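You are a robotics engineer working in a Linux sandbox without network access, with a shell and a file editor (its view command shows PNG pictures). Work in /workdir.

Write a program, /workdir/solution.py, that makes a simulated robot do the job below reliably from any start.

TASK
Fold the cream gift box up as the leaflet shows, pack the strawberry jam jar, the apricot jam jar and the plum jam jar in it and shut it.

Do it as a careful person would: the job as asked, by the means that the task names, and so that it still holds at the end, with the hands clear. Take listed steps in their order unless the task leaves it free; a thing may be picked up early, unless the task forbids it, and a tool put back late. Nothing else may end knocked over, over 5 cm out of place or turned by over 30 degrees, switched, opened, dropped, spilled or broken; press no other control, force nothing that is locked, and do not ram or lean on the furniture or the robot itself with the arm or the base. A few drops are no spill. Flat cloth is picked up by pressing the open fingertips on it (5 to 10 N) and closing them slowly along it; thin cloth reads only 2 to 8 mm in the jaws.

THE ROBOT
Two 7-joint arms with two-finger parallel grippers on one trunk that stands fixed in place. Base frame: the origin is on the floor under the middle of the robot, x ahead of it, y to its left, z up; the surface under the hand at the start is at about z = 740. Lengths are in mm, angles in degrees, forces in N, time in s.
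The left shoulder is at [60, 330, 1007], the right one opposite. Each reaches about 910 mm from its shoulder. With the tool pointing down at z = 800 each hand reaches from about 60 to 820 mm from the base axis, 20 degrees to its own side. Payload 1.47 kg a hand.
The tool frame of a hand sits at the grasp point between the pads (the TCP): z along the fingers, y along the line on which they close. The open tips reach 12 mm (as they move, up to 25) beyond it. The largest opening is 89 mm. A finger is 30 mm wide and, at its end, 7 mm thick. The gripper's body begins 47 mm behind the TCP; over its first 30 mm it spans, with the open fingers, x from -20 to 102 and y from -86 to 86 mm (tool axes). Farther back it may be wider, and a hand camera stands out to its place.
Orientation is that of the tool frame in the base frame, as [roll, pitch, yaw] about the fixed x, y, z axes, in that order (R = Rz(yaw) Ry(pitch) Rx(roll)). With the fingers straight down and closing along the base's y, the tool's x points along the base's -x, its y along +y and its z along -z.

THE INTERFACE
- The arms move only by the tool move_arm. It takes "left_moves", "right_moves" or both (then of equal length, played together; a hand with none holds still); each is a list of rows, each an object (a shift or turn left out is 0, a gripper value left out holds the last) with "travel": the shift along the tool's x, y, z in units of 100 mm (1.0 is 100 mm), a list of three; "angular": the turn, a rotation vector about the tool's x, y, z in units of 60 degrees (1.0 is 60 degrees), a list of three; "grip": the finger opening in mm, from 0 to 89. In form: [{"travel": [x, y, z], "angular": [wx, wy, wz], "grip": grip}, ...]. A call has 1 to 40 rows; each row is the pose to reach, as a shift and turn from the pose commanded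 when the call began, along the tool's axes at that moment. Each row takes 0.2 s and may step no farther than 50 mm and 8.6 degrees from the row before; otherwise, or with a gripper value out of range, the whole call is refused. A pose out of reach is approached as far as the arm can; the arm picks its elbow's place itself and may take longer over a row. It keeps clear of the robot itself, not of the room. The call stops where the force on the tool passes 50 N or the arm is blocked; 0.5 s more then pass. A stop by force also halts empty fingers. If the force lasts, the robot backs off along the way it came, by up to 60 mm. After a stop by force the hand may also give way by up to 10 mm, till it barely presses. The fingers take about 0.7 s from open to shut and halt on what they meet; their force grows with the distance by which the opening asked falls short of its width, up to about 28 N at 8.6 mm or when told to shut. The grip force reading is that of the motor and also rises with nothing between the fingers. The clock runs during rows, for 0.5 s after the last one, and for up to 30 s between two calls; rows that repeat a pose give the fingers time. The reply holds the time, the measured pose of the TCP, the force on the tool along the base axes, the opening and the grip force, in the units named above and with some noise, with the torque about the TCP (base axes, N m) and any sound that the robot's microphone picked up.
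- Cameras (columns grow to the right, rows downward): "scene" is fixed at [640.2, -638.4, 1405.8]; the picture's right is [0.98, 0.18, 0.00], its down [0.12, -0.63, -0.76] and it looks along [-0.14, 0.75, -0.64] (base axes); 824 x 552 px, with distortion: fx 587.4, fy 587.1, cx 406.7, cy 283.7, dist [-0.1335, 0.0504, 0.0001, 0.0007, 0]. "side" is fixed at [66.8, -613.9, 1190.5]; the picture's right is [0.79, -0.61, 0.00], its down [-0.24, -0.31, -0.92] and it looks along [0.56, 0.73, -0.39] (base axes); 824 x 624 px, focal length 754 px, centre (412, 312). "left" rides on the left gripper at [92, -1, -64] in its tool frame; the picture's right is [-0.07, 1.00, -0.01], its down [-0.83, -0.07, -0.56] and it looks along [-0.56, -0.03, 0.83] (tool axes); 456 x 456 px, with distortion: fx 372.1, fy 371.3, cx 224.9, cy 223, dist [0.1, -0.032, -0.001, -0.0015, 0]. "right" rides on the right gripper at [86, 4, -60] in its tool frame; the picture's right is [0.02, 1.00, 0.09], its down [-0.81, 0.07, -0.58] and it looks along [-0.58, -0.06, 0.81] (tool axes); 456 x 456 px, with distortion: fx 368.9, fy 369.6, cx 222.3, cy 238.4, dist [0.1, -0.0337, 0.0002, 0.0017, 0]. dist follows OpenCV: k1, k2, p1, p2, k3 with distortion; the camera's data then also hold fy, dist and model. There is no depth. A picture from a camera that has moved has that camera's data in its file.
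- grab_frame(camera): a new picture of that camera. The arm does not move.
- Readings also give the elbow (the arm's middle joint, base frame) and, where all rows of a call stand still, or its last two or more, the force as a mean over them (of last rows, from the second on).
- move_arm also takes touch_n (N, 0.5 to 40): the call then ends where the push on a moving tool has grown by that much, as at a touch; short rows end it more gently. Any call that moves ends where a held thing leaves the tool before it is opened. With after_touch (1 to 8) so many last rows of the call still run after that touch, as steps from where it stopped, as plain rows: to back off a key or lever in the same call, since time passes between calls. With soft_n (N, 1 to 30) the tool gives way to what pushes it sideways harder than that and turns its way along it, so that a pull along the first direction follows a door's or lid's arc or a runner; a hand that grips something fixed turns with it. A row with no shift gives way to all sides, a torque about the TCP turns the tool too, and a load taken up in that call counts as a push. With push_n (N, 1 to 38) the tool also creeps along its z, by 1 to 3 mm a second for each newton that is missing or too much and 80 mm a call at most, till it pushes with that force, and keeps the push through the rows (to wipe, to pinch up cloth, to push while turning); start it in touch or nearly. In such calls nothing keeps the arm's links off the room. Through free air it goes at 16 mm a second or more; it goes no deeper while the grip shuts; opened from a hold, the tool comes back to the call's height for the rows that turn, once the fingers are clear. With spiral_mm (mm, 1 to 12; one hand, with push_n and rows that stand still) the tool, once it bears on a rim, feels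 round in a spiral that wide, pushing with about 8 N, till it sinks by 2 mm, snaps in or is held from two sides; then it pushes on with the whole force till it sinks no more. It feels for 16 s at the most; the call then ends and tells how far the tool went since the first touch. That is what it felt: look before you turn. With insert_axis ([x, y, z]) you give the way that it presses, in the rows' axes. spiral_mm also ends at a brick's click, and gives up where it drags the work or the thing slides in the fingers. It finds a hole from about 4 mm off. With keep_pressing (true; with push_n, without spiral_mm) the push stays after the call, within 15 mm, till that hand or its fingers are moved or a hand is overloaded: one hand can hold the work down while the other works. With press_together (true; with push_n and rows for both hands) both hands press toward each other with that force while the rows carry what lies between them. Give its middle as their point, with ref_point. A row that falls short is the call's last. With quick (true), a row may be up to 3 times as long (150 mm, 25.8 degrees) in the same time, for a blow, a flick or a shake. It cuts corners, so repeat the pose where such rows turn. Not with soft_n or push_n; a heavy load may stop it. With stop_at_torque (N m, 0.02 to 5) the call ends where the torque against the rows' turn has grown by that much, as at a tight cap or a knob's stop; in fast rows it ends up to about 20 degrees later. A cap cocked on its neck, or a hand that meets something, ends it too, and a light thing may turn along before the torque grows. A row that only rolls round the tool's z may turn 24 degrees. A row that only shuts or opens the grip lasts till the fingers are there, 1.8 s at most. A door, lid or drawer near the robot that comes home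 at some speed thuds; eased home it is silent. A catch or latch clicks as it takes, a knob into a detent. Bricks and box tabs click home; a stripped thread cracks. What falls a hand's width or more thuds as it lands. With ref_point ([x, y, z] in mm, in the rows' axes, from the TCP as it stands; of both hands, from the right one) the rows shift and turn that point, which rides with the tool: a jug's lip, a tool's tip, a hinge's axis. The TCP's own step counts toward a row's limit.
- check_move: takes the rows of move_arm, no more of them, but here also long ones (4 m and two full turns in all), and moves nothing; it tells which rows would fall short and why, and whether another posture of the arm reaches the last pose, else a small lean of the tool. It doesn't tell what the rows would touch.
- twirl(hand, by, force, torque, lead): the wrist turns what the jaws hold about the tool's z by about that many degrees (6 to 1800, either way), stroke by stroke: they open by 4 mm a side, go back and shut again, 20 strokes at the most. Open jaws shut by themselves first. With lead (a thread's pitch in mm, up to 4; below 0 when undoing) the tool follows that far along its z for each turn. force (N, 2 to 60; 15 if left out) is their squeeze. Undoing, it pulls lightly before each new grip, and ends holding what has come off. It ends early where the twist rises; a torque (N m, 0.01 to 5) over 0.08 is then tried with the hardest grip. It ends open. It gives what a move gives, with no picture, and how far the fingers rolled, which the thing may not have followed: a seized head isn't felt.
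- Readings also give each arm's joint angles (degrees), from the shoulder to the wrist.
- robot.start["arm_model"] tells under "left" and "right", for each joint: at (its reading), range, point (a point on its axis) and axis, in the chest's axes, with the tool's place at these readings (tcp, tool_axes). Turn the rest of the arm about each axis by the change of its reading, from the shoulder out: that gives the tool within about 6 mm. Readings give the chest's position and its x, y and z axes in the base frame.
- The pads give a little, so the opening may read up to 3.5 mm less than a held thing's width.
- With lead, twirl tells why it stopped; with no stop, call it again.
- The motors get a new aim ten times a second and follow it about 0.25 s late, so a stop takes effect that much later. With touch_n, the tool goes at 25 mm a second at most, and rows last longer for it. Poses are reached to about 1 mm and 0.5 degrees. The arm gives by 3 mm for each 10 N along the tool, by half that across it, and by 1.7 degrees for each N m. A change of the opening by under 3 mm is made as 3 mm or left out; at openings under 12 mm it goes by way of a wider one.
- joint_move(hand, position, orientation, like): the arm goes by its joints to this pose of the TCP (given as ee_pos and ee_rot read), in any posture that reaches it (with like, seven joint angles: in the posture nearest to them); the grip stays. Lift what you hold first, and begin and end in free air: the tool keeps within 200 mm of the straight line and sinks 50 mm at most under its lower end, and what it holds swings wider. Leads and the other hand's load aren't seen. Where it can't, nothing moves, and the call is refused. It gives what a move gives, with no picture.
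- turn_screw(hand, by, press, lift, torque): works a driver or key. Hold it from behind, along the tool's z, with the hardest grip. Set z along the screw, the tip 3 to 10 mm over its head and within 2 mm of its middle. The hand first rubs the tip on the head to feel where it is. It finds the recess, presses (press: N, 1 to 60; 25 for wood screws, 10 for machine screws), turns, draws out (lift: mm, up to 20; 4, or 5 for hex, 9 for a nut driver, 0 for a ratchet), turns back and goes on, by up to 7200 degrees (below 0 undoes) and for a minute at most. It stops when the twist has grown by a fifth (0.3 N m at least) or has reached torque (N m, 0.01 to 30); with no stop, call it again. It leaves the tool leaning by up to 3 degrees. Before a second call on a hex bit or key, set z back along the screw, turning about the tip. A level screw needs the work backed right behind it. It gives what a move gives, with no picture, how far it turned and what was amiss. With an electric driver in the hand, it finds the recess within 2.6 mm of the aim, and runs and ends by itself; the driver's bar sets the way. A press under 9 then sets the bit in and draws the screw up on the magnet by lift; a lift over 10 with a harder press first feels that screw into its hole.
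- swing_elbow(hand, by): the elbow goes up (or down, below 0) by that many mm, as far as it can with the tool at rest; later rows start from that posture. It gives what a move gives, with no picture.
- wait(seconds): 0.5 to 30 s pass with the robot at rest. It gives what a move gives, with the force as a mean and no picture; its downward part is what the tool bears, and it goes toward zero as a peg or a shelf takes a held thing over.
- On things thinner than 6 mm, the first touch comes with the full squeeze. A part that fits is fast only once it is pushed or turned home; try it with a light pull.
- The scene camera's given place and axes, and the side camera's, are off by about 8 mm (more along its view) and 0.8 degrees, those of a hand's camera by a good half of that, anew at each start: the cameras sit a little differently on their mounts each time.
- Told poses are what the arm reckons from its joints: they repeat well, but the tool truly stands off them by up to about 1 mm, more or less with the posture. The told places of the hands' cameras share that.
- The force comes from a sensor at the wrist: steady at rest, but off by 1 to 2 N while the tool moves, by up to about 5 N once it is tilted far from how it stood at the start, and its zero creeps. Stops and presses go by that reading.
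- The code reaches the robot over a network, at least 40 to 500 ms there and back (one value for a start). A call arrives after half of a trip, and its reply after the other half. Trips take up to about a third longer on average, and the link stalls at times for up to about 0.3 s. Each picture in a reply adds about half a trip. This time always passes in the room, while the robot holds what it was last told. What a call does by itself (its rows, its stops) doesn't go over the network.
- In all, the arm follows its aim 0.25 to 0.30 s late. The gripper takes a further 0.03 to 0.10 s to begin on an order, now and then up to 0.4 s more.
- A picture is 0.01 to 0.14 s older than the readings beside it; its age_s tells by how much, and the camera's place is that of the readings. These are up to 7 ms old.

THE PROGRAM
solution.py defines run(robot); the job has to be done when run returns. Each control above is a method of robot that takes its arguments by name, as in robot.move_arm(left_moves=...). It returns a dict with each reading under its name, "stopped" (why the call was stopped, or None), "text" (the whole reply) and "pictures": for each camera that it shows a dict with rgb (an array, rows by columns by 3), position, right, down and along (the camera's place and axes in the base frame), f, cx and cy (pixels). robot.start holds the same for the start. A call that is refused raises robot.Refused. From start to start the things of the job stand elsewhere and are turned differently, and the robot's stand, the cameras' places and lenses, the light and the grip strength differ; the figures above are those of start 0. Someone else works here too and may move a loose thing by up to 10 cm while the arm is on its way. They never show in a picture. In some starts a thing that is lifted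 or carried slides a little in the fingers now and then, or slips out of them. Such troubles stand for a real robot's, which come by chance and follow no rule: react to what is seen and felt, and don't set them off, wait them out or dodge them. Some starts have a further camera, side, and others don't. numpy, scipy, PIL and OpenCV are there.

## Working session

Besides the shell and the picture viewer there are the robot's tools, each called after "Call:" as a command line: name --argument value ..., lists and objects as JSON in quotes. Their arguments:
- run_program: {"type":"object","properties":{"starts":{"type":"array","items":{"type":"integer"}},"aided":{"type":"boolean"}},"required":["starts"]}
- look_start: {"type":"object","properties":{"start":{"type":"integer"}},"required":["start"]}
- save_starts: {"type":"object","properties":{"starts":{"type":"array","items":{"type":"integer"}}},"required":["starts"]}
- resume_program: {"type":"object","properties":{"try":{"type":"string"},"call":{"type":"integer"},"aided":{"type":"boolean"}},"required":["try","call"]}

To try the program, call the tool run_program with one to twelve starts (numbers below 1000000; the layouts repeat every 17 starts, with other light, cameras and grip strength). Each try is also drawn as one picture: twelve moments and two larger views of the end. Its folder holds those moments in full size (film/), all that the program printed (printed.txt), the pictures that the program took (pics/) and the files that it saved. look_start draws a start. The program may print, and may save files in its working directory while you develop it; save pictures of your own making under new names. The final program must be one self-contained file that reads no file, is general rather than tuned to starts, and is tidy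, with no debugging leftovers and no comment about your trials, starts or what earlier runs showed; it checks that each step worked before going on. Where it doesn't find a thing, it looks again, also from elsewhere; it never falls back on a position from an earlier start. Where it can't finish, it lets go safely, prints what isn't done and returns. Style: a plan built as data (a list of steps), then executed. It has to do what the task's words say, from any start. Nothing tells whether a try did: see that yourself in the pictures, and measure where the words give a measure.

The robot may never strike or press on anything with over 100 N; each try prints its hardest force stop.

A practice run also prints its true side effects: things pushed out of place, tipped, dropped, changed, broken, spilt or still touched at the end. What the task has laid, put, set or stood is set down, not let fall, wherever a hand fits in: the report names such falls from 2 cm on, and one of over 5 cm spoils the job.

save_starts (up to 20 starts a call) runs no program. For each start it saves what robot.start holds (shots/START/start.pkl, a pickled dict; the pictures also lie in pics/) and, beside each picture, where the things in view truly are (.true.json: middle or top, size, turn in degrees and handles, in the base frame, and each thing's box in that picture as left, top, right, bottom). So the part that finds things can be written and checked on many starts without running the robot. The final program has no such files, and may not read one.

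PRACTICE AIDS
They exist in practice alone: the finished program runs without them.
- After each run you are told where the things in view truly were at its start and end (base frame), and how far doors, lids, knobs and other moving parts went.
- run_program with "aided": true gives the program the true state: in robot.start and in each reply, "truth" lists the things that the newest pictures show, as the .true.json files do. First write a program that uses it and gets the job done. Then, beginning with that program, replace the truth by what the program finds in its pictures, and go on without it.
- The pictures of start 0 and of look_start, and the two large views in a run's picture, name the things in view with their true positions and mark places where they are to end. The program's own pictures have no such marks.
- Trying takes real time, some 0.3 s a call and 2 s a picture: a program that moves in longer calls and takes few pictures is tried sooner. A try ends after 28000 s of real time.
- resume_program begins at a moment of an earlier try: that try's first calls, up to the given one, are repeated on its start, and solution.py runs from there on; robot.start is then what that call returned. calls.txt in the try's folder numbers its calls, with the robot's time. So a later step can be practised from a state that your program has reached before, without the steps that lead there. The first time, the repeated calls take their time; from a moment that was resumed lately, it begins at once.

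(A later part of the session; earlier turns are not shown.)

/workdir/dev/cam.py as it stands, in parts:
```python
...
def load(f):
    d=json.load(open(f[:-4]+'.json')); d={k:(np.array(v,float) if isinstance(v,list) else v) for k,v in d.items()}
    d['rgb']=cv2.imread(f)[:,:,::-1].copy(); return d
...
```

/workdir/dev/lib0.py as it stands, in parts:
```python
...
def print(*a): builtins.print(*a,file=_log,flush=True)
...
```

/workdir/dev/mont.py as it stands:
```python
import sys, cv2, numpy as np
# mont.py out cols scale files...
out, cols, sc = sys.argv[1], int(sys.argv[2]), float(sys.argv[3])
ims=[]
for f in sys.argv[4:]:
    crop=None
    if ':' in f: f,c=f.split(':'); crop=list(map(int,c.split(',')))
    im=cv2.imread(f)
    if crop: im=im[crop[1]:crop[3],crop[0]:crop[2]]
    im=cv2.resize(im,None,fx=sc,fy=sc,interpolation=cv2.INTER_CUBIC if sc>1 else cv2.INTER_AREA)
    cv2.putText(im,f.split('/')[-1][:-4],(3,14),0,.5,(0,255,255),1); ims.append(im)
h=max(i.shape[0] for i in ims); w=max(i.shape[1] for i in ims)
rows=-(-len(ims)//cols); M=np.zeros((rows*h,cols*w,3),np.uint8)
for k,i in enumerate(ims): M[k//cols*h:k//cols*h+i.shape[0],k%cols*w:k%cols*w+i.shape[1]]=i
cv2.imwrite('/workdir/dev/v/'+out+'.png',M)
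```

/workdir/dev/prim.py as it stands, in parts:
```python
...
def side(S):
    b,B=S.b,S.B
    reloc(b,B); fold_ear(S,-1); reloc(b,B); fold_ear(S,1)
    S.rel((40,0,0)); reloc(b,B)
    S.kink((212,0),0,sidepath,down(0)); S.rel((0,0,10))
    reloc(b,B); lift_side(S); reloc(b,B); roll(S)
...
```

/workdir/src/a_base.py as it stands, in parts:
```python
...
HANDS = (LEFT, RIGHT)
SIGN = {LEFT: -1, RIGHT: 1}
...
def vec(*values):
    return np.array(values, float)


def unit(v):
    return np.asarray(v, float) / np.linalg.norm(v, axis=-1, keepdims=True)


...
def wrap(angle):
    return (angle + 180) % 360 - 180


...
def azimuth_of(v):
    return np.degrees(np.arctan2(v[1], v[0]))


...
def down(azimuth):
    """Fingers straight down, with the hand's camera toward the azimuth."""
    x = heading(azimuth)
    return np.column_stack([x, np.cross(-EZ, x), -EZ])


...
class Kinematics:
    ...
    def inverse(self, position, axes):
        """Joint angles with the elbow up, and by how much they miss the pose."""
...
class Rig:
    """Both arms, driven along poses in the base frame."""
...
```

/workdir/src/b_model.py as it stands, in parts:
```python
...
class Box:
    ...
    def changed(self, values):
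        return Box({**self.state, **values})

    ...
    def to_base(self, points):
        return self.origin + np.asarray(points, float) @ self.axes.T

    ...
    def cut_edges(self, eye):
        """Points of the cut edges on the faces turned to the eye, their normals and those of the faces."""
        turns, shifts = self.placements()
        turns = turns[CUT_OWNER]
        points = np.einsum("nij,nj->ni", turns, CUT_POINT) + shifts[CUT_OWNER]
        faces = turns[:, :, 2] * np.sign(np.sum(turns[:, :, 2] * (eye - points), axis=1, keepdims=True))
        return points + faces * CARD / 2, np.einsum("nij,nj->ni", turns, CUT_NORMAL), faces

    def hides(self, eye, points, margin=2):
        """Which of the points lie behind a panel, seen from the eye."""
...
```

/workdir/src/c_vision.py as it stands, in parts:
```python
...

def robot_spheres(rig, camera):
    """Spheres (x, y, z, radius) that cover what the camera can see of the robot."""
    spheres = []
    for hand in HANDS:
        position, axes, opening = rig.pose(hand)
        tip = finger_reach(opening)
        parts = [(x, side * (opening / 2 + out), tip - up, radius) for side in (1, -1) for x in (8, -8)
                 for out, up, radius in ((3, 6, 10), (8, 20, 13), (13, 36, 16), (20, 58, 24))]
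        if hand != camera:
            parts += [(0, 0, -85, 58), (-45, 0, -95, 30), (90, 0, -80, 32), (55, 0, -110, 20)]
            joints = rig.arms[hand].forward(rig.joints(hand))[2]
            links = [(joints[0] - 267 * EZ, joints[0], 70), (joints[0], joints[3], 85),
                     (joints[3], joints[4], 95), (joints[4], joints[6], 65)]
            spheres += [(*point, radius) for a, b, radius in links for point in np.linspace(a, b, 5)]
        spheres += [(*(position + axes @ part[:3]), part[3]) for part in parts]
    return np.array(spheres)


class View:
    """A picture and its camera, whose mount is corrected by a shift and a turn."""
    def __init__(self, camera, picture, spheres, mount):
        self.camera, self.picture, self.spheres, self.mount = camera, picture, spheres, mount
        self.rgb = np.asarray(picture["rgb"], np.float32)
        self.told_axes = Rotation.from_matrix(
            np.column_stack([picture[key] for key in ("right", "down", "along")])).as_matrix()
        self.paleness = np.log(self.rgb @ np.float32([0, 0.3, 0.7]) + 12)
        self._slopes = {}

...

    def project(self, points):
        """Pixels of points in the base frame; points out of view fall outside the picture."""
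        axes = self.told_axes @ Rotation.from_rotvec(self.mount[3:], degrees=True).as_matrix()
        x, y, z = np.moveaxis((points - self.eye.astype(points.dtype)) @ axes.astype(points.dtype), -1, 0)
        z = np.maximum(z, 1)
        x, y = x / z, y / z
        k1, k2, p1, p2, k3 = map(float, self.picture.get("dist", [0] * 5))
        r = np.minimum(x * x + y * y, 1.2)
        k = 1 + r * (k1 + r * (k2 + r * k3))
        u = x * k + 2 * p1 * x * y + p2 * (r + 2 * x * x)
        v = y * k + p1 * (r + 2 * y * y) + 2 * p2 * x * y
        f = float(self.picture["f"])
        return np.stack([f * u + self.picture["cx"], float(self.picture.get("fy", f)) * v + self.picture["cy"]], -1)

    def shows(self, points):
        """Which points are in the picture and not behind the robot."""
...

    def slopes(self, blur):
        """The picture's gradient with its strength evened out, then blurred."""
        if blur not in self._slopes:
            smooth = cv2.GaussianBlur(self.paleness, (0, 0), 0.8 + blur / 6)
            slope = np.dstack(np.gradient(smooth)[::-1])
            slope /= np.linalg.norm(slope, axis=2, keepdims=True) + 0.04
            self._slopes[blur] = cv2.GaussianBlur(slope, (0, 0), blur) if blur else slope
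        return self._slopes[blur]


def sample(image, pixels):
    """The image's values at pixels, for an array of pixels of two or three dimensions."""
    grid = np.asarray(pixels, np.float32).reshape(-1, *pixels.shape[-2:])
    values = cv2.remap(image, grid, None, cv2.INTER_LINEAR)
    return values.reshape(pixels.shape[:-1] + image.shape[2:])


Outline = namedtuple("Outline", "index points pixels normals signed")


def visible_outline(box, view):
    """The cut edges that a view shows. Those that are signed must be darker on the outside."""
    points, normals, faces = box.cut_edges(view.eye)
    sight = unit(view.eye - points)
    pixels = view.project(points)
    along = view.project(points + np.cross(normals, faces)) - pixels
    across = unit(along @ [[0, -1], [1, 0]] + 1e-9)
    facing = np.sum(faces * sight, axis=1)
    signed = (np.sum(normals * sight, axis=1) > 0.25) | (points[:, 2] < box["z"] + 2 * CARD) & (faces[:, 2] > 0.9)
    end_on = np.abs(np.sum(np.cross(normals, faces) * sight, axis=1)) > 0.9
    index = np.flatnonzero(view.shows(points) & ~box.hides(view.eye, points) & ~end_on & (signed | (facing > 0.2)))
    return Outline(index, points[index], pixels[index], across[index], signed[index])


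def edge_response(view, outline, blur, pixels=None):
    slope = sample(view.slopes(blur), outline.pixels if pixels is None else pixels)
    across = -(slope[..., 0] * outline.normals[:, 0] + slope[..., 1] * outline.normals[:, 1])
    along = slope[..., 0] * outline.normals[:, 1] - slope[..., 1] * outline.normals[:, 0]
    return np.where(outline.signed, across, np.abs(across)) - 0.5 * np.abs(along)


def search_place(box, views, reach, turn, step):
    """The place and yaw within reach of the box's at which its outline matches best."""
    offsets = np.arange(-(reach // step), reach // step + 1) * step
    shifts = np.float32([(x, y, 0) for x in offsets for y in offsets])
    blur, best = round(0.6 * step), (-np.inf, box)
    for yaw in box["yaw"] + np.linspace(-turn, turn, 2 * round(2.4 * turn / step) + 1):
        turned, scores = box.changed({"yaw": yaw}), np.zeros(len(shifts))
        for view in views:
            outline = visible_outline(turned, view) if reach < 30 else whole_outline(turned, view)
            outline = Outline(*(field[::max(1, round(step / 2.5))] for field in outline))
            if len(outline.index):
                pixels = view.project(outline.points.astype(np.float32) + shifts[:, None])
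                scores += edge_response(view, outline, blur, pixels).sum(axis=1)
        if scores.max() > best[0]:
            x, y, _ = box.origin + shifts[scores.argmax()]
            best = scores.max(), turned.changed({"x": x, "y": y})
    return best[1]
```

View /workdir/dev/v/lay.png

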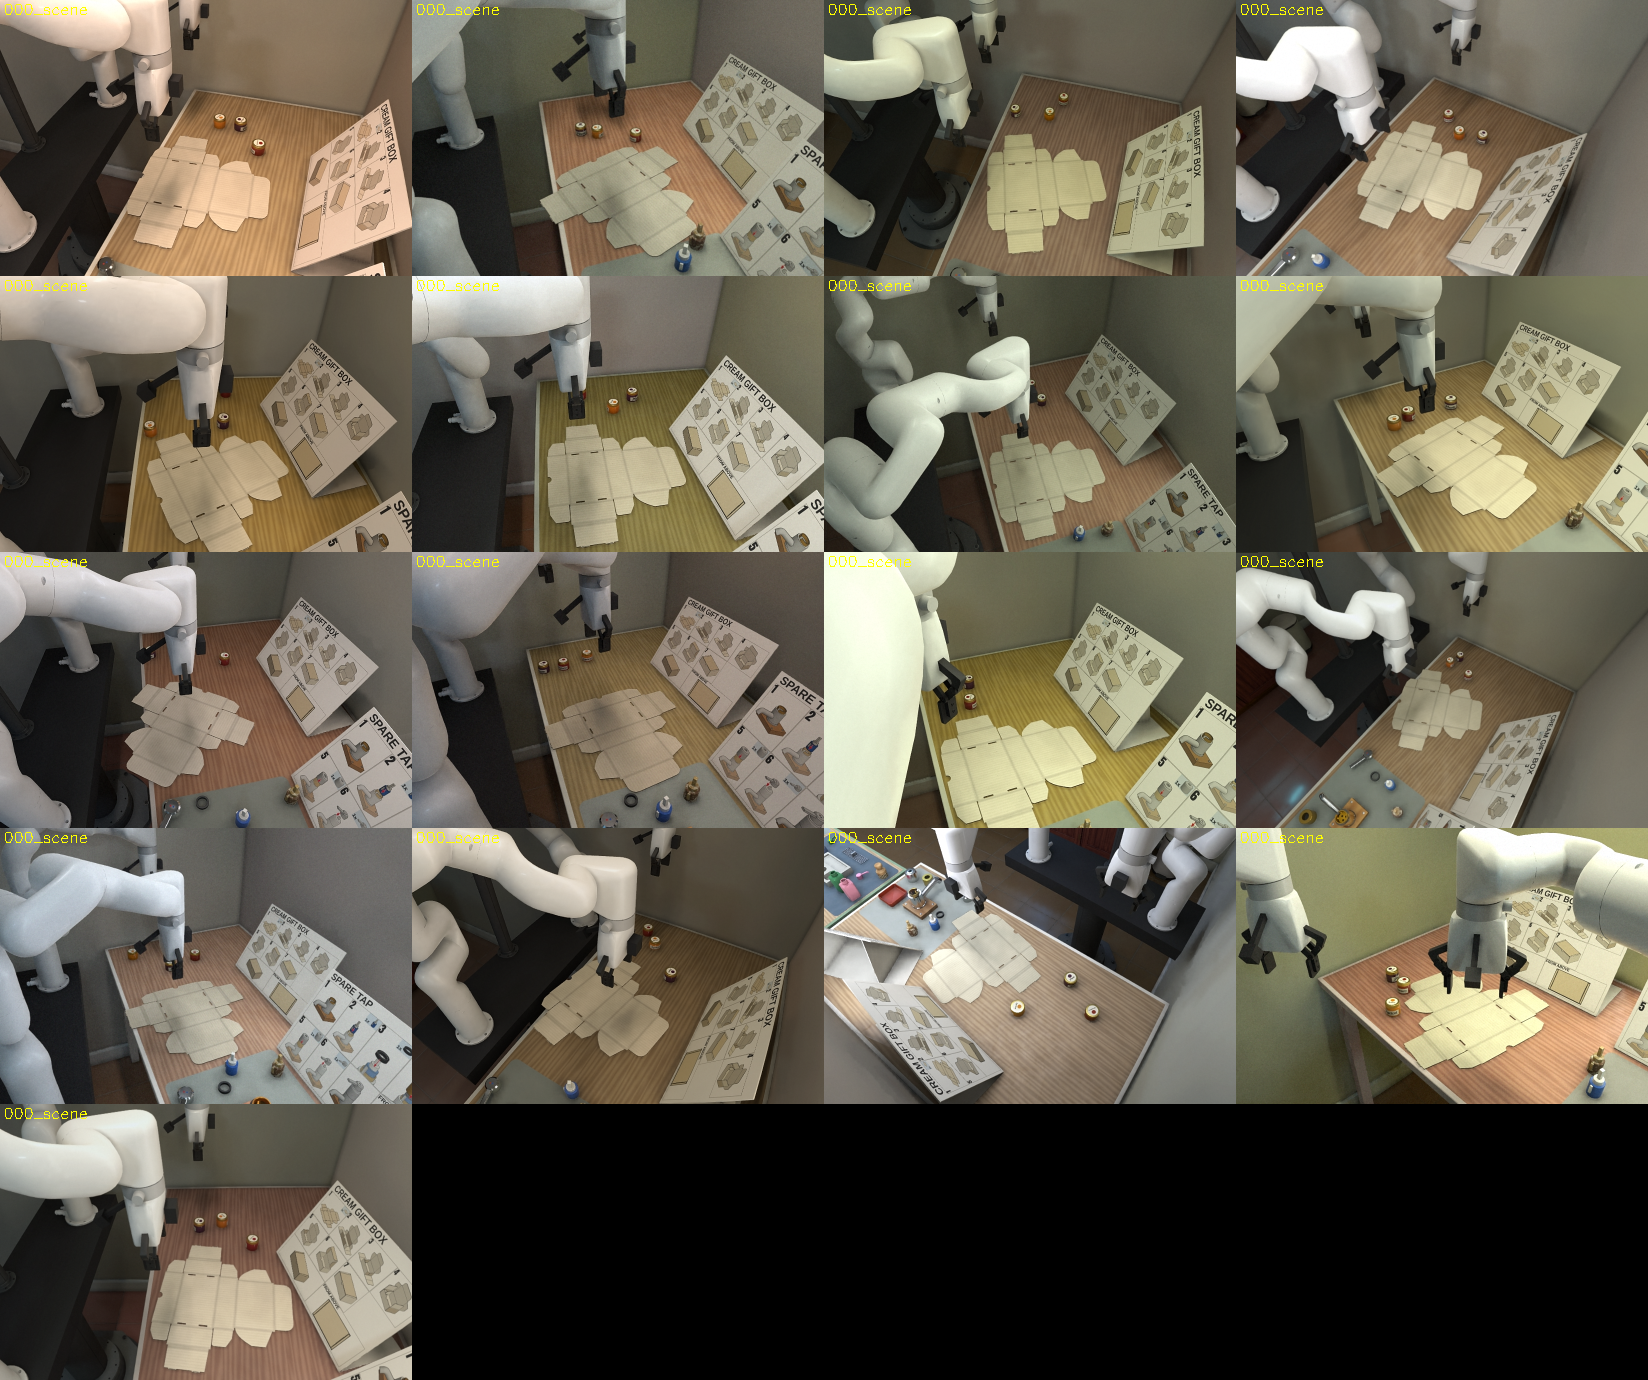

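```bash
cd /workdir && python3 - <<'E'
import json,glob
for i in range(34):
    T={}
    for f in glob.glob(f'shots/{i}/pics/*.true.json'):
        d=json.load(open(f)); d=d['things'] if isinstance(d,dict) else d
        for t in d: T[t['name']]=t
    b=T['cream gift box']; print(i,b['centre'],b['size'],b['yaw'],[ (int(t['size'][0]),int(t['size'][2])) for k,t in T.items() if 'jar' in k and 'goal' not in k], 'side' if glob.glob(f'shots/{i}/pics/*side.png') else '')
E
grep -h reloc runs/0{24,32,36,41,42,45}_start0/log.txt | head -50; cat runs/046_start1/pics/002_left.json; python3 dev/mont.py out 4 1 runs/046_start1/pics/00[2-9]*.png runs/046_start1/pics/01[0-4]*.png
```

```text
0 [449.0, -71.0, 742.0] [186.0, 113.0, 3.0] -92.0 [(46, 40), (46, 40), (46, 40)] side
1 [474.0, -67.0, 737.0] [186.0, 113.0, 3.0] -167.0 [(41, 37), (41, 37), (41, 37)] side
2 [570.0, -127.0, 740.0] [186.0, 113.0, 3.0] -76.0 [(41, 40), (41, 40), (41, 40)] side
3 [428.0, -1.0, 748.0] [186.0, 113.0, 3.0] -84.0 [(42, 41), (42, 41), (42, 41)] side
4 [448.0, -57.0, 741.0] [186.0, 113.0, 3.0] -70.0 [(43, 42), (43, 42), (43, 42)] side
5 [412.0, 33.0, 745.0] [186.0, 113.0, 3.0] -90.0 [(42, 40), (42, 40), (42, 40)] side
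6 [468.0, -100.0, 737.0] [186.0, 113.0, 3.0] -95.0 [(43, 37), (43, 37), (43, 37)] side
7 [569.0, 92.0, 744.0] [186.0, 113.0, 3.0] -162.0 [(46, 38), (46, 38), (46, 38)] side
8 [473.0, -3.0, 742.0] [186.0, 113.0, 3.0] 145.0 [(43, 40), (43, 40), (43, 40)] side
9 [494.0, -34.0, 744.0] [186.0, 113.0, 3.0] 180.0 [(46, 37), (46, 37), (46, 37)] side
10 [574.0, -215.0, 740.0] [186.0, 113.0, 3.0] -130.0 [(40, 39), (40, 39), (40, 39)] side
11 [464.0, -59.0, 748.0] [186.0, 113.0, 3.0] -70.0 [(42, 41), (42, 41), (42, 41)] side
12 [526.0, 30.0, 741.0] [186.0, 113.0, 3.0] -177.0 [(46, 37), (46, 37), (46, 37)] side
13 [326.0, -33.0, 750.0] [186.0, 113.0, 3.0] -102.0 [(45, 38), (45, 38), (45, 38)] side
14 [606.0, -123.0, 739.0] [186.0, 113.0, 3.0] -99.0 [(46, 37), (46, 37), (46, 37)] side
15 [621.0, -327.0, 749.0] [186.0, 113.0, 3.0] -48.0 [(42, 41), (42, 41), (42, 41)] side
16 [521.0, -44.0, 732.0] [186.0, 113.0, 3.0] -96.0 [(42, 42), (42, 42), (42, 42)] side
17 [449.0, -71.0, 742.0] [186.0, 113.0, 3.0] -92.0 [(46, 40), (46, 40), (46, 40)] side
18 [474.0, -67.0, 737.0] [186.0, 113.0, 3.0] -167.0 [(41, 37), (41, 37), (41, 37)] side
19 [570.0, -127.0, 740.0] [186.0, 113.0, 3.0] -76.0 [(41, 40), (41, 40), (41, 40)] side
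20 [428.0, -1.0, 748.0] [186.0, 113.0, 3.0] -84.0 [(42, 41), (42, 41), (42, 41)] side
21 [448.0, -57.0, 741.0] [186.0, 113.0, 3.0] -70.0 [(43, 42), (43, 42), (43, 42)] side
22 [412.0, 33.0, 745.0] [186.0, 113.0, 3.0] -90.0 [(42, 40), (42, 40), (42, 40)] side
23 [468.0, -100.0, 737.0] [186.0, 113.0, 3.0] -95.0 [(43, 37), (43, 37), (43, 37)] side
24 [569.0, 93.0, 744.0] [186.0, 113.0, 3.0] -162.0 [(46, 38), (46, 38), (46, 38)] side
25 [473.0, -3.0, 742.0] [186.0, 113.0, 3.0] 145.0 [(43, 40), (43, 40), (43, 40)] side
26 [494.0, -34.0, 744.0] [186.0, 113.0, 3.0] 180.0 [(46, 37), (46, 37), (46, 37)] side
27 [574.0, -215.0, 740.0] [186.0, 113.0, 3.0] -130.0 [(40, 39), (40, 39), (40, 39)] side
28 [464.0, -59.0, 748.0] [186.0, 113.0, 3.0] -70.0 [(42, 41), (42, 41), (42, 41)] side
29 [526.0, 30.0, 741.0] [186.0, 113.0, 3.0] -177.0 [(46, 37), (46, 37), (46, 37)] side
30 [326.0, -33.0, 750.0] [186.0, 113.0, 3.0] -102.0 [(45, 38), (45, 38), (45, 38)] side
31 [606.0, -123.0, 739.0] [186.0, 113.0, 3.0] -99.0 [(46, 37), (46, 37), (46, 37)] side
32 [621.0, -327.0, 749.0] [186.0, 113.0, 3.0] -48.0 [(42, 41), (42, 41), (42, 41)] side
33 [521.0, -44.0, 732.0] [186.0, 113.0, 3.0] -96.0 [(42, 42), (42, 42), (42, 42)] side
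   reloc [449. -71. 740.] [-92.  -92.3 -92.3 -92.3 -92.3 -92.3]
   reloc [450. -71. 740.] [-92.  -91.7 -91.7 -91.7 -91.7]
   reloc [450. -72. 740.] [-92.  -92.3 -92.3 -92.3]
   reloc [450. -71. 740.] [-92.  -92.3 -92.3 -92.3 -92.3]
   reloc [449. -72. 740.] [-92.  -92.3 -92.3 -92.3]
   reloc [447. -72. 740.] [-93.  -92.9 -92.9 -92.9 -92.9]
   reloc [452. -72. 740.] [-91.  -91.7 -91.7]
   reloc [452. -72. 740.] [-91.  -91.7 -91.7 -91.7 -91.7]
   reloc [452. -73. 740.] [-92.  -91.7 -91.7 -91.7]
   reloc [452. -73. 740.] [-92.  -91.7 -91.7 -91.7 -91.7]
   reloc [449. -72. 740.] [-92.  -92.3 -92.3 -92.3]
   reloc [447. -72. 740.] [-93.  -92.9 -92.9 -92.9 -92.9]
   reloc [451. -72. 740.] [-92.  -92.3 -92.3 -92.3 -92.3]
   reloc [452. -74. 740.] [-92.  -92.3 -92.3 -92.3]
   reloc [452. -74. 740.] [-92.  -92.3 -92.3 -92.3 -92.3]
   reloc [452. -74. 740.] [-92.  -92.3 -92.3 -92.3 -92.3]
   reloc [452. -74. 740.] [-92.  -92.3 -92.3 -92.3 -92.3]
   reloc [452. -74. 740.] [-92.  -92.3 -92.3 -92.3 -92.3]
   reloc [452. -74. 740.] [-92.  -92.3 -92.3 -92.3]
   reloc [452. -74. 740.] [-92.  -92.3 -92.3 -92.3]
   reloc [454. -71. 740.] [-92.  -92.3 -92.3 -92.3]
   reloc [452. -71. 740.] [-92.  -92.3 -92.3 -92.3 -92.3 -92.3]
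   reloc [454. -71. 740.] [-92.  -92.3 -92.3 -92.3]
   reloc [454. -71. 740.] [-92.  -92.3 -92.3 -92.3 -92.3 -92.3]
   reloc [454. -71. 740.] [-92.  -92.3 -92.3 -92.3 -92.3]
{"position": [250.3, 203.3, 1119.8], "right": [-0.0277, 0.9981, 0.0557], "down": [0.8867, -0.0012, 0.4623], "along": [0.4614, 0.0621, -0.885], "f": 354.0, "cx": 238.9, "cy": 231.4, "fy": 352.8, "dist": [0.0773, -0.0103, -0.0001, 0.0001, 0], "model": "radial", "age_s": 0.025}
```

View /workdir/dev/v/out.png

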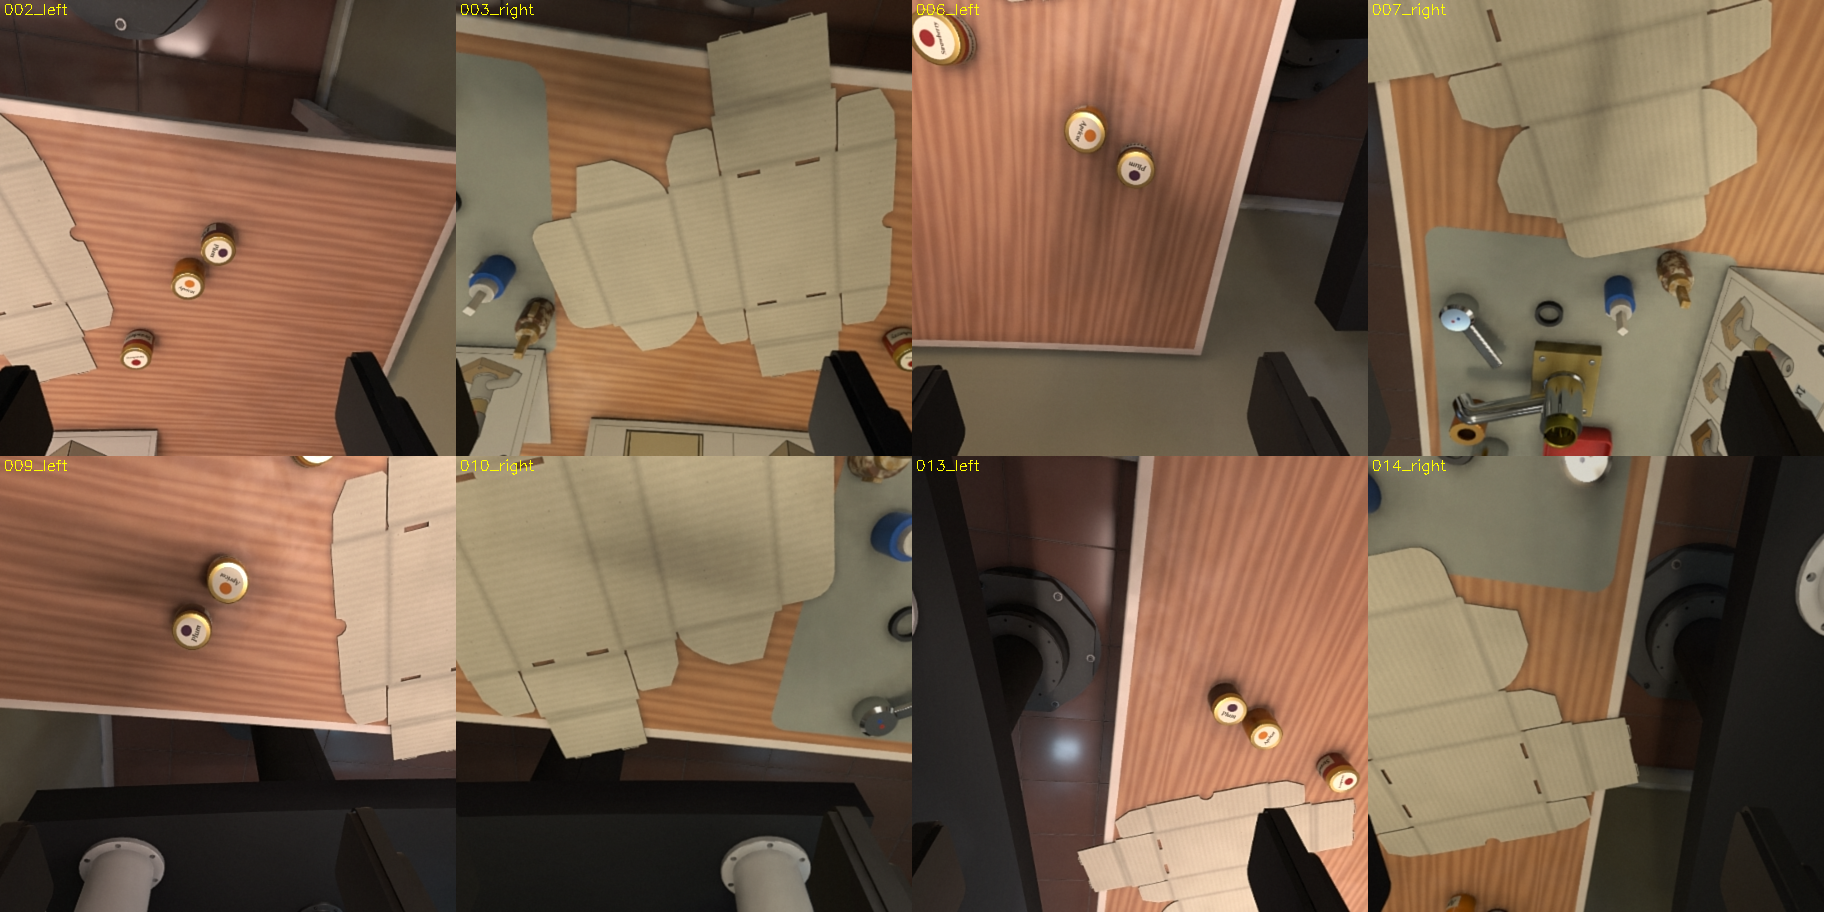

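```bash
cd /workdir && python3 - <<'E'
s=open('src/c_vision.py').read()
i=s.index('    def slopes(self, blur):'); j=s.index('def sample(')
s=s[:i]+'''    def slopes(self, blur):
        """The gradient of the picture's paleness; with blur, its strength is evened out first."""
        if blur not in self._slopes:
            paleness = self.rgb @ np.float32([0, 0.3, 0.7]) + 12
            slope = np.dstack(np.gradient(cv2.GaussianBlur(paleness, (0, 0), 0.7 + blur / 6))[::-1])
            slope /= cv2.GaussianBlur(paleness, (0, 0), 8)[..., None]
            if blur:
                slope = cv2.GaussianBlur(slope / (np.linalg.norm(slope, axis=2, keepdims=True) + 0.04), (0, 0), blur)
            self._slopes[blur] = slope
        return self._slopes[blur]


'''+s[j:]
s=s.replace("        self.paleness = np.log(self.rgb @ np.float32([0, 0.3, 0.7]) + 12)\n","")
i=s.index('Outline = namedtuple')
s=s[:i]+'''Outline = namedtuple("Outline", "index points pixels normals signed")


def visible_outline(box, view, whole=False):
    """The cut edges that a view shows. Those that are signed must be darker on the outside."""
    points, normals, faces = box.cut_edges(view.eye)
    sight, tangents = unit(view.eye - points), np.cross(normals, faces)
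    pixels = view.project(points)
    across = unit((view.project(points + tangents) - pixels) @ [[0, -1], [1, 0]] + 1e-9)
    lying = (points[:, 2] < box["z"] + 2 * CARD) & (faces[:, 2] > 0.9)
    signed = lying | (np.sum(normals * sight, axis=1) > 0.25)
    shown = (np.abs(np.sum(tangents * sight, axis=1)) < 0.9) & (np.sum(faces * sight, axis=1) > 0.15)
    if not whole:
        shown &= view.shows(points) & ~box.hides(view.eye, points)
    index = np.flatnonzero(shown)
    return Outline(index, points[index], pixels[index], across[index], signed[index])


def edge_response(view, outline, blur, pixels):
    slope = sample(view.slopes(blur), pixels)
    across = -(slope[..., 0] * outline.normals[:, 0] + slope[..., 1] * outline.normals[:, 1])
    along = slope[..., 0] * outline.normals[:, 1] - slope[..., 1] * outline.normals[:, 0]
    return np.where(outline.signed, across, np.abs(across)) - 0.5 * np.abs(along)


def match_edges(view, outline, window):
    """For each point, how many pixels outward the likeliest edge lies, and how clear it is (0 to 1)."""
    offsets = np.arange(-window - 0.5, window + 0.6, 0.5)
    response = edge_response(view, outline, 0, outline.pixels + offsets[:, None, None] * outline.normals)
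    response = ndimage.gaussian_filter1d(response, 1, axis=0, mode="nearest")
    before, here, after = response[:-2], response[1:-1], response[2:]
    peaks = np.where((here >= before) & (here > after), np.maximum(here, 0), 0)
    best = np.argmax(peaks / (1 + (offsets[1:-1, None] / window) ** 2), axis=0), np.arange(peaks.shape[1])
    fraction = (after - before)[best] / (2 * np.maximum((2 * here - before - after)[best], 1e-9))
    return offsets[1:-1][best[0]] + 0.5 * np.clip(fraction, -1, 1), np.clip(peaks[best] / 0.03 - 0.3, 0, 1)


def search_place(box, views, reach, turn, step):
    """The place and yaw within reach of the box's at which its outline matches best."""
    offsets = np.arange(-(reach // step), reach // step + 1) * step
    shifts = np.float32([(x, y, 0) for x in offsets for y in offsets])
    blur, best = round(0.6 * step), (-np.inf, box)
    for yaw in box["yaw"] + np.linspace(-turn, turn, 2 * round(2.4 * turn / step) + 1):
        turned, scores = box.changed({"yaw": yaw}), np.zeros(len(shifts))
        for view in views:
            outline = visible_outline(turned, view, whole=reach > 150)
            outline = Outline(*(field[::max(1, round(step / 2.5))] for field in outline))
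            if len(outline.index):
                pixels = view.project(outline.points.astype(np.float32) + shifts[:, None])
                scores += edge_response(view, outline, blur, pixels).sum(axis=1)
        if scores.max() > best[0]:
            x, y, _ = box.origin + shifts[scores.argmax()]
            best = scores.max(), turned.changed({"x": x, "y": y})
    return best[1]


def fit_box(box, views, spreads, cameras=(), windows=(8, 5, 3, 2, 2)):
    """Fit the box's values named in spreads, and the mounts of the cameras, to the edges in the views."""
    names, start = list(spreads), box
    mounts = {view.camera: view.mount for view in views if view.camera in cameras}
    spread = np.concatenate([list(spreads.values())] + [MOUNT_SPREAD[camera in HANDS] for camera in mounts])
    for window in windows:
        nudged, rows = [box.changed({name: box[name] + 0.1}) for name in names], []
        for view in views:
            outline = visible_outline(box, view)
            if len(outline.index) < 5:
                continue
            moved = [view.project(other.cut_edges(view.eye)[0][outline.index]) for other in nudged]
            moved += [view.project(outline.points, nudge * (camera == view.camera))
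                      for camera in mounts for nudge in 0.1 * np.eye(6)]
            slopes = 10 * np.sum((np.array(moved) - outline.pixels) * outline.normals, axis=2)
            rows.append(np.column_stack([*match_edges(view, outline, window), slopes.T]))
        if not rows:
            break
        rows = np.vstack(rows)
        drift = np.concatenate([[box[name] - start[name] for name in names], *mounts.values()])
        step = robust_step(rows[:, 2:], rows[:, 0], rows[:, 1], window / 3.5, drift, spread)
        box = box.changed({name: box[name] + change for name, change in zip(names, step)})
        for mount, change in zip(mounts.values(), step[len(names):].reshape(-1, 6)):
            mount += change
    return box


def robust_step(slopes, misses, weights, scale, drift, spread):
    """Least squares that discounts outliers and keeps each value near its start."""
    step = np.zeros(len(spread))
    for _ in range(5):
        weighted = slopes.T * weights / (1 + ((misses - slopes @ step) / scale) ** 2) / max(1, scale) ** 2
        step = np.linalg.solve(weighted @ slopes + np.diag(spread ** -2.0), weighted @ misses - drift / spread ** 2)
    return step


def agreement(box, views):
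    """How many outline points the views show, and the share of them that lie on an edge."""
    hits = [np.zeros(0)]
    for view in views:
        outline = visible_outline(box, view)
        if len(outline.index):
            offset, clarity = match_edges(view, outline, 2)
            hits.append(clarity * (np.abs(offset) < 1.5))
    hits = np.concatenate(hits)
    return len(hits), hits.sum() / max(1, len(hits))
'''
s=s.replace('''    def project(self, points):
        """Pixels of points in the base frame; points out of view fall outside the picture."""
        axes = self.told_axes @ Rotation.from_rotvec(self.mount[3:], degrees=True).as_matrix()
        x, y, z = np.moveaxis((points - self.eye.astype(points.dtype)) @ axes.astype(points.dtype), -1, 0)
''','''    def project(self, points, nudge=np.zeros(6)):
        """Pixels of points in the base frame; points out of view fall outside the picture."""
        axes = self.told_axes @ cv2.Rodrigues(np.radians(self.mount[3:] + nudge[3:]))[0]
        eye = self.eye + self.told_axes @ nudge[:3]
        x, y, z = np.moveaxis((points - eye.astype(points.dtype)) @ axes.astype(points.dtype), -1, 0)
''')
s=s.replace('''def robot_spheres(''','''MOUNT_SPREAD = {False: vec(6, 6, 10, 0.7, 0.7, 0.7), True: vec(3, 3, 5, 0.4, 0.4, 0.4)}


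def robot_spheres(''')
open('src/c_vision.py','w').write(s)
E
cat > dev/off.py <<'E'
"""offline helpers"""
import glob, json, pickle, time, sys, os
src=''.join(open(f).read() for f in sorted(glob.glob('/workdir/src/[a-z]_*.py')))
exec(compile(src,'all','exec'))
np.set_printoptions(precision=2,suppress=True,linewidth=200)
def loadpic(f):
    d=json.load(open(f[:-4]+'.json')); d['rgb']=cv2.imread(f)[:,:,::-1].copy(); return d
class FakeRobot:
    def __init__(s,start): s.start=start
def startof(i): return pickle.load(open(f'/workdir/shots/{i}/start.pkl','rb'))
def truthof(i):
    T={}
    for f in glob.glob(f'/workdir/shots/{i}/pics/*.true.json'):
        d=json.load(open(f)); d=d['things'] if isinstance(d,dict) else d
        for t in d: T[t['name']]=t
    return T
def truebox(T):
    t=T['cream gift box']; ys=[]
    for k,o in (('front wall',180),('back wall',0),('right outer wall',90),('left outer wall',-90),('lid',0)):
        if 'cream gift box '+k in T:
            a=T['cream gift box '+k]['axis']; ys.append(t['yaw']+wrap(azimuth_of(a)+o-t['yaw']))
    s=dict(x=t['centre'][0],y=t['centre'][1],z=(sum(t['foot_top_z'])+t['centre'][2])/3-1.5,yaw=np.mean(ys+[t['yaw']]))
    s.update({k[15:]:v['now'] for k,v in T.items() if 'now' in v and k.startswith('cream')}); return Box(s)
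def survey46(i):
    st=startof(i); rig=Rig(FakeRobot(st),st); mounts={c:np.zeros(6) for c in ('left','right','scene','side')}; V=[]
    poses=((340,200,180),(470,190,90),(480,190,0),(330,330,-90)); k=0
    for f in sorted(glob.glob(f'/workdir/runs/046_start{i}/pics/*.png')):
        c=f[:-4].split('_')[-1]
        if '000_' in f: rig.reply=st
        else:
            x,y,az=poses[min(3,k//2)]; k+=1; r=dict(st)
            for h in HANDS:
                p,R=vec(x,-SIGN[h]*y,1060),down(az*SIGN[h]); r[h+'_ee_pos']=p; r[h+'_ee_rot']=Rotation.from_matrix(R).as_euler('xyz',degrees=True); r[h+'_joint angles']=rig.arms[h].inverse(p,R)[0]
            rig.reply=r
        V.append(View(c,loadpic(f),robot_spheres(rig,c),mounts[c]))
    return V,mounts
def overlay(box,view,sc=1,window=3):
    im=cv2.resize(view.rgb[:,:,::-1].astype(np.uint8),None,fx=sc,fy=sc,interpolation=cv2.INTER_CUBIC); o=visible_outline(box,view)
    if len(o.index):
        off,cl=match_edges(view,o,window)
        for p,d,c in zip(o.pixels,off,cl): cv2.circle(im,tuple(np.round(((p+.5)*sc-.5)*8).astype(int).tolist()),8,(0,160,0) if abs(d)<1.5 and c>.3 else (0,0,255),-1,cv2.LINE_AA,3)
    return im
def montage(ims,cols,name='out',h=None):
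    if h: ims=[cv2.resize(i,None,fx=h/i.shape[0],fy=h/i.shape[0],interpolation=cv2.INTER_AREA) for i in ims]
    rows=[ims[i:i+cols] for i in range(0,len(ims),cols)]
    W=max(sum(i.shape[1] for i in r) for r in rows); M=np.zeros((sum(max(i.shape[0] for i in r) for r in rows),W,3),np.uint8); y=0
    for r in rows:
        x=0
        for i in r: M[y:y+i.shape[0],x:x+i.shape[1]]=i; x+=i.shape[1]
        y+=max(i.shape[0] for i in r)
    cv2.imwrite(f'/workdir/dev/v/{name}.png',M)
def pose4(b): return vec(b['x'],b['y'],b['z'],b['yaw'])
E
cat > dev/t2.py <<'E'
from off import *
res={}
for i in (1,3,8,10,12,15):
    V,M=survey46(i); T=truebox(truthof(i)); t=time.time()
    b=search_place(Box(dict(x=500,y=-80,z=740,yaw=0)),[v for v in V[4:] if v.camera not in HANDS]+V[4:6],360,180,12); t1=time.time()
    b0=b; b=search_place(b,V,16,5,4)
    b=fit_box(b,V,dict(x=20,y=20,z=10,yaw=5),list(M),(14,10,8,5,3,2,2,2))
    d=pose4(b)-pose4(T); d[3]=wrap(d[3]); print(i,wrap(pose4(b0)-pose4(T)),d,agreement(b,V),'%.1f %.1f'%(t1-t,time.time()-t1)); print('   ',*M.values())
    res[i]=(b.state,M)
pickle.dump(res,open('/workdir/dev/v/fit.pkl','wb'))
E
cd dev && python3 t2.py
```

```text
1 [ 2.   -1.    4.83  2.18] [ 0.63 -0.96 -0.61  0.13] (4247, np.float64(0.8726416375764359)) 4.6 1.3
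    [  1.3    3.96 -10.99   0.57   0.32   0.41] [ 3.72  1.94  8.09  0.16 -0.32  0.18] [ 7.07  6.85 12.41  0.15 -0.72  0.39] [-1.06  1.53 24.19 -0.18  0.21  0.02]
3 [ 0.    5.   -6.83 -0.77] [-0.55 -1.83  3.96 -0.06] (4390, np.float64(0.8671184459157634)) 4.3 1.3
    [-1.72 -3.36  9.24 -0.86  0.4   0.15] [ 4.08  4.73  2.22 -0.44  0.   -0.07] [-3.5  -5.4   2.47 -0.4   0.18 -0.24] [-0.06 -4.39  4.82  0.28 -0.15  0.13]
8 [-9.   -5.   -0.17 -0.16] [-0.83 -1.41 -1.51  0.24] (4041, np.float64(0.8686560549883391)) 4.3 1.2
    [-0.26  4.72 -3.9   0.44 -0.62  0.03] [ 0.4   0.35  0.75 -0.57  0.54  0.29] [-0.49  1.53 19.89 -0.11  0.72  0.  ] [-1.52  8.36 15.5   0.28  0.19 -0.35]
10 [-2.   -9.    1.83  4.8 ] [-3.71  0.82  7.89  0.42] (3314, np.float64(0.7833465729549274)) 4.3 1.2
    [  1.45   4.34 -12.59  -0.02   0.27   0.35] [ 1.81  3.83  2.81 -0.56  0.35  0.13] [-7.71 33.06 39.24  1.76  0.42  1.3 ] [ 5.   -4.89 14.91  0.14 -0.51 -0.13]
12 [-2.   -2.    0.83  1.65] [-0.9  -1.03  0.77 -0.05] (3926, np.float64(0.8721627052074168)) 4.3 1.3
    [-0.59  2.01 -6.95  0.46  0.98  0.29] [-0.09  0.96  4.71 -0.11  0.22  0.19] [ 7.55  3.48 13.67  0.95 -0.05 -0.42] [-1.48  1.86 11.94 -0.13 -0.43  0.48]
15 [23.   -5.   -7.83  2.88] [-3.99 -0.66  2.37  0.03] (2852, np.float64(0.912339220604574)) 3.9 1.1
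    [ 1.07  0.83 -5.32  0.13  0.47 -0.07] [-0.12 -0.64  9.49 -0.39 -0.46  0.53] [-0.78  1.51 -6.82 -0.09 -0.27  0.94] [-0.86 -1.13 11.24 -0.21  0.46 -0.03]
```

```bash
cd /workdir/dev && cat > t3.py <<'E'
from off import *
s=5; X,Y=np.meshgrid(np.arange(-225,225,1/s)+.5/s,np.arange(285,-125,-1/s)-.5/s); acc=np.zeros(X.shape+(3,)); W=np.zeros(X.shape)
R=[[] for _ in CUT_POINT]
for i in (1,3,8,12):
    V,M=survey46(i); T=truebox(truthof(i))
    b=fit_box(T,V,dict(x=.1,y=.1,z=.03,yaw=.3),list(M),(14,10,8,5,3,2,2,2)); print(i,pose4(b)-pose4(T),agreement(b,V),*M.values())
    for v in V:
        if v.camera not in HANDS: continue
        o=visible_outline(b,v)
        if len(o.index)<10: continue
        off,cl=match_edges(v,o,5); nn=b.cut_edges(v.eye)[1][o.index]; ppm=np.sum((v.project(o.points+nn)-o.pixels)*o.normals,1)
        for k,d,c in zip(o.index,off/ppm,cl):
            if c>.5: R[k].append(d)
        if len(sys.argv)>1: continue
        P=b.to_base(np.stack([X,Y,X*0+3],-1)); im=sample(v.rgb,v.project(P)); m=cv2.resize(v.shows(P[::10,::10]).astype(np.float32),X.shape[::-1])
        inside=(np.abs(X)<80)&(Y>-100)&(Y<250)&(m>.9)
        if inside.sum()<100: continue
        im=im/np.median(im[inside],0)*200; w=m*(400/np.linalg.norm(P-v.eye,axis=2))**6; acc+=im*w[...,None]; W+=w
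if len(sys.argv)==1:
    acc+=acc[:,::-1].copy(); W+=W[:,::-1].copy()
    im=np.clip((acc/W[...,None]-60)*1.4,0,255).astype(np.uint8)[:,:,::-1].copy()
    for p in CUT_POINT: cv2.circle(im,(int((p[0]+225)*s),int((285-p[1])*s)),2,(255,0,0),-1)
    for x in range(0,230,10): cv2.line(im,((x+225)*s,0),((x+225)*s,8),(0,0,0)); cv2.putText(im,str(x),((x+225)*s-10,20),0,.4,(0,0,0))
    for y in range(-120,290,10):
        cv2.putText(im,str(y),(225*s,(285-y)*s+4),0,.4,(0,0,0))
        for x in range(0,230,10): cv2.circle(im,((x+225)*s,(285-y)*s),1,(0,0,255),-1)
    im=im[:,225*s:]; montage([im[:185*s,:150*s],im[165*s:]],2)
np.save('v/resid.npy',np.array([np.median(r) if len(r)>3 else np.nan for r in R]))
E
python3 t3.py
```

```text
1 [ 0.03 -0.42  0.    0.37] (4265, np.float64(0.870239347886017)) [ -0.11   1.94 -10.84   0.41   0.48   0.27] [ 3.71  1.49  7.61  0.09 -0.25 -0.07] [ 9.03  6.15 12.38  0.15 -0.9   0.25] [ 2.89  1.22 24.49 -0.17  0.08 -0.08]
3 [-0.14 -0.19  0.   -0.2 ] (4431, np.float64(0.8290613695492862)) [ 1.44 -2.59  6.69 -0.32 -0.13 -0.42] [ 5.75  2.77  3.89 -0.43 -0.12 -0.03] [-3.29 -3.7   6.12 -0.4   0.25 -0.13] [-1.94 -0.92  7.13  0.27 -0.02  0.15]
8 [-0.32 -0.66  0.    0.25] (4031, np.float64(0.850448645570414)) [-0.75  3.73 -3.1   0.24 -0.57 -0.12] [ 1.38  0.45 -0.26 -0.67  0.41  0.33] [-0.08  0.   19.43 -0.1   0.71 -0.  ] [-1.34  6.68 15.74  0.28  0.19 -0.35]
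12 [-0.39 -0.56  0.   -0.08] (3933, np.float64(0.8738522906698442)) [-2.1   1.19 -5.78  0.43  1.14  0.2 ] [ 1.02  0.84  4.8  -0.08  0.12  0.19] [ 7.35  3.73 14.54  0.95 -0.02 -0.39] [-1.34  2.43 12.53 -0.13 -0.4   0.49]
```

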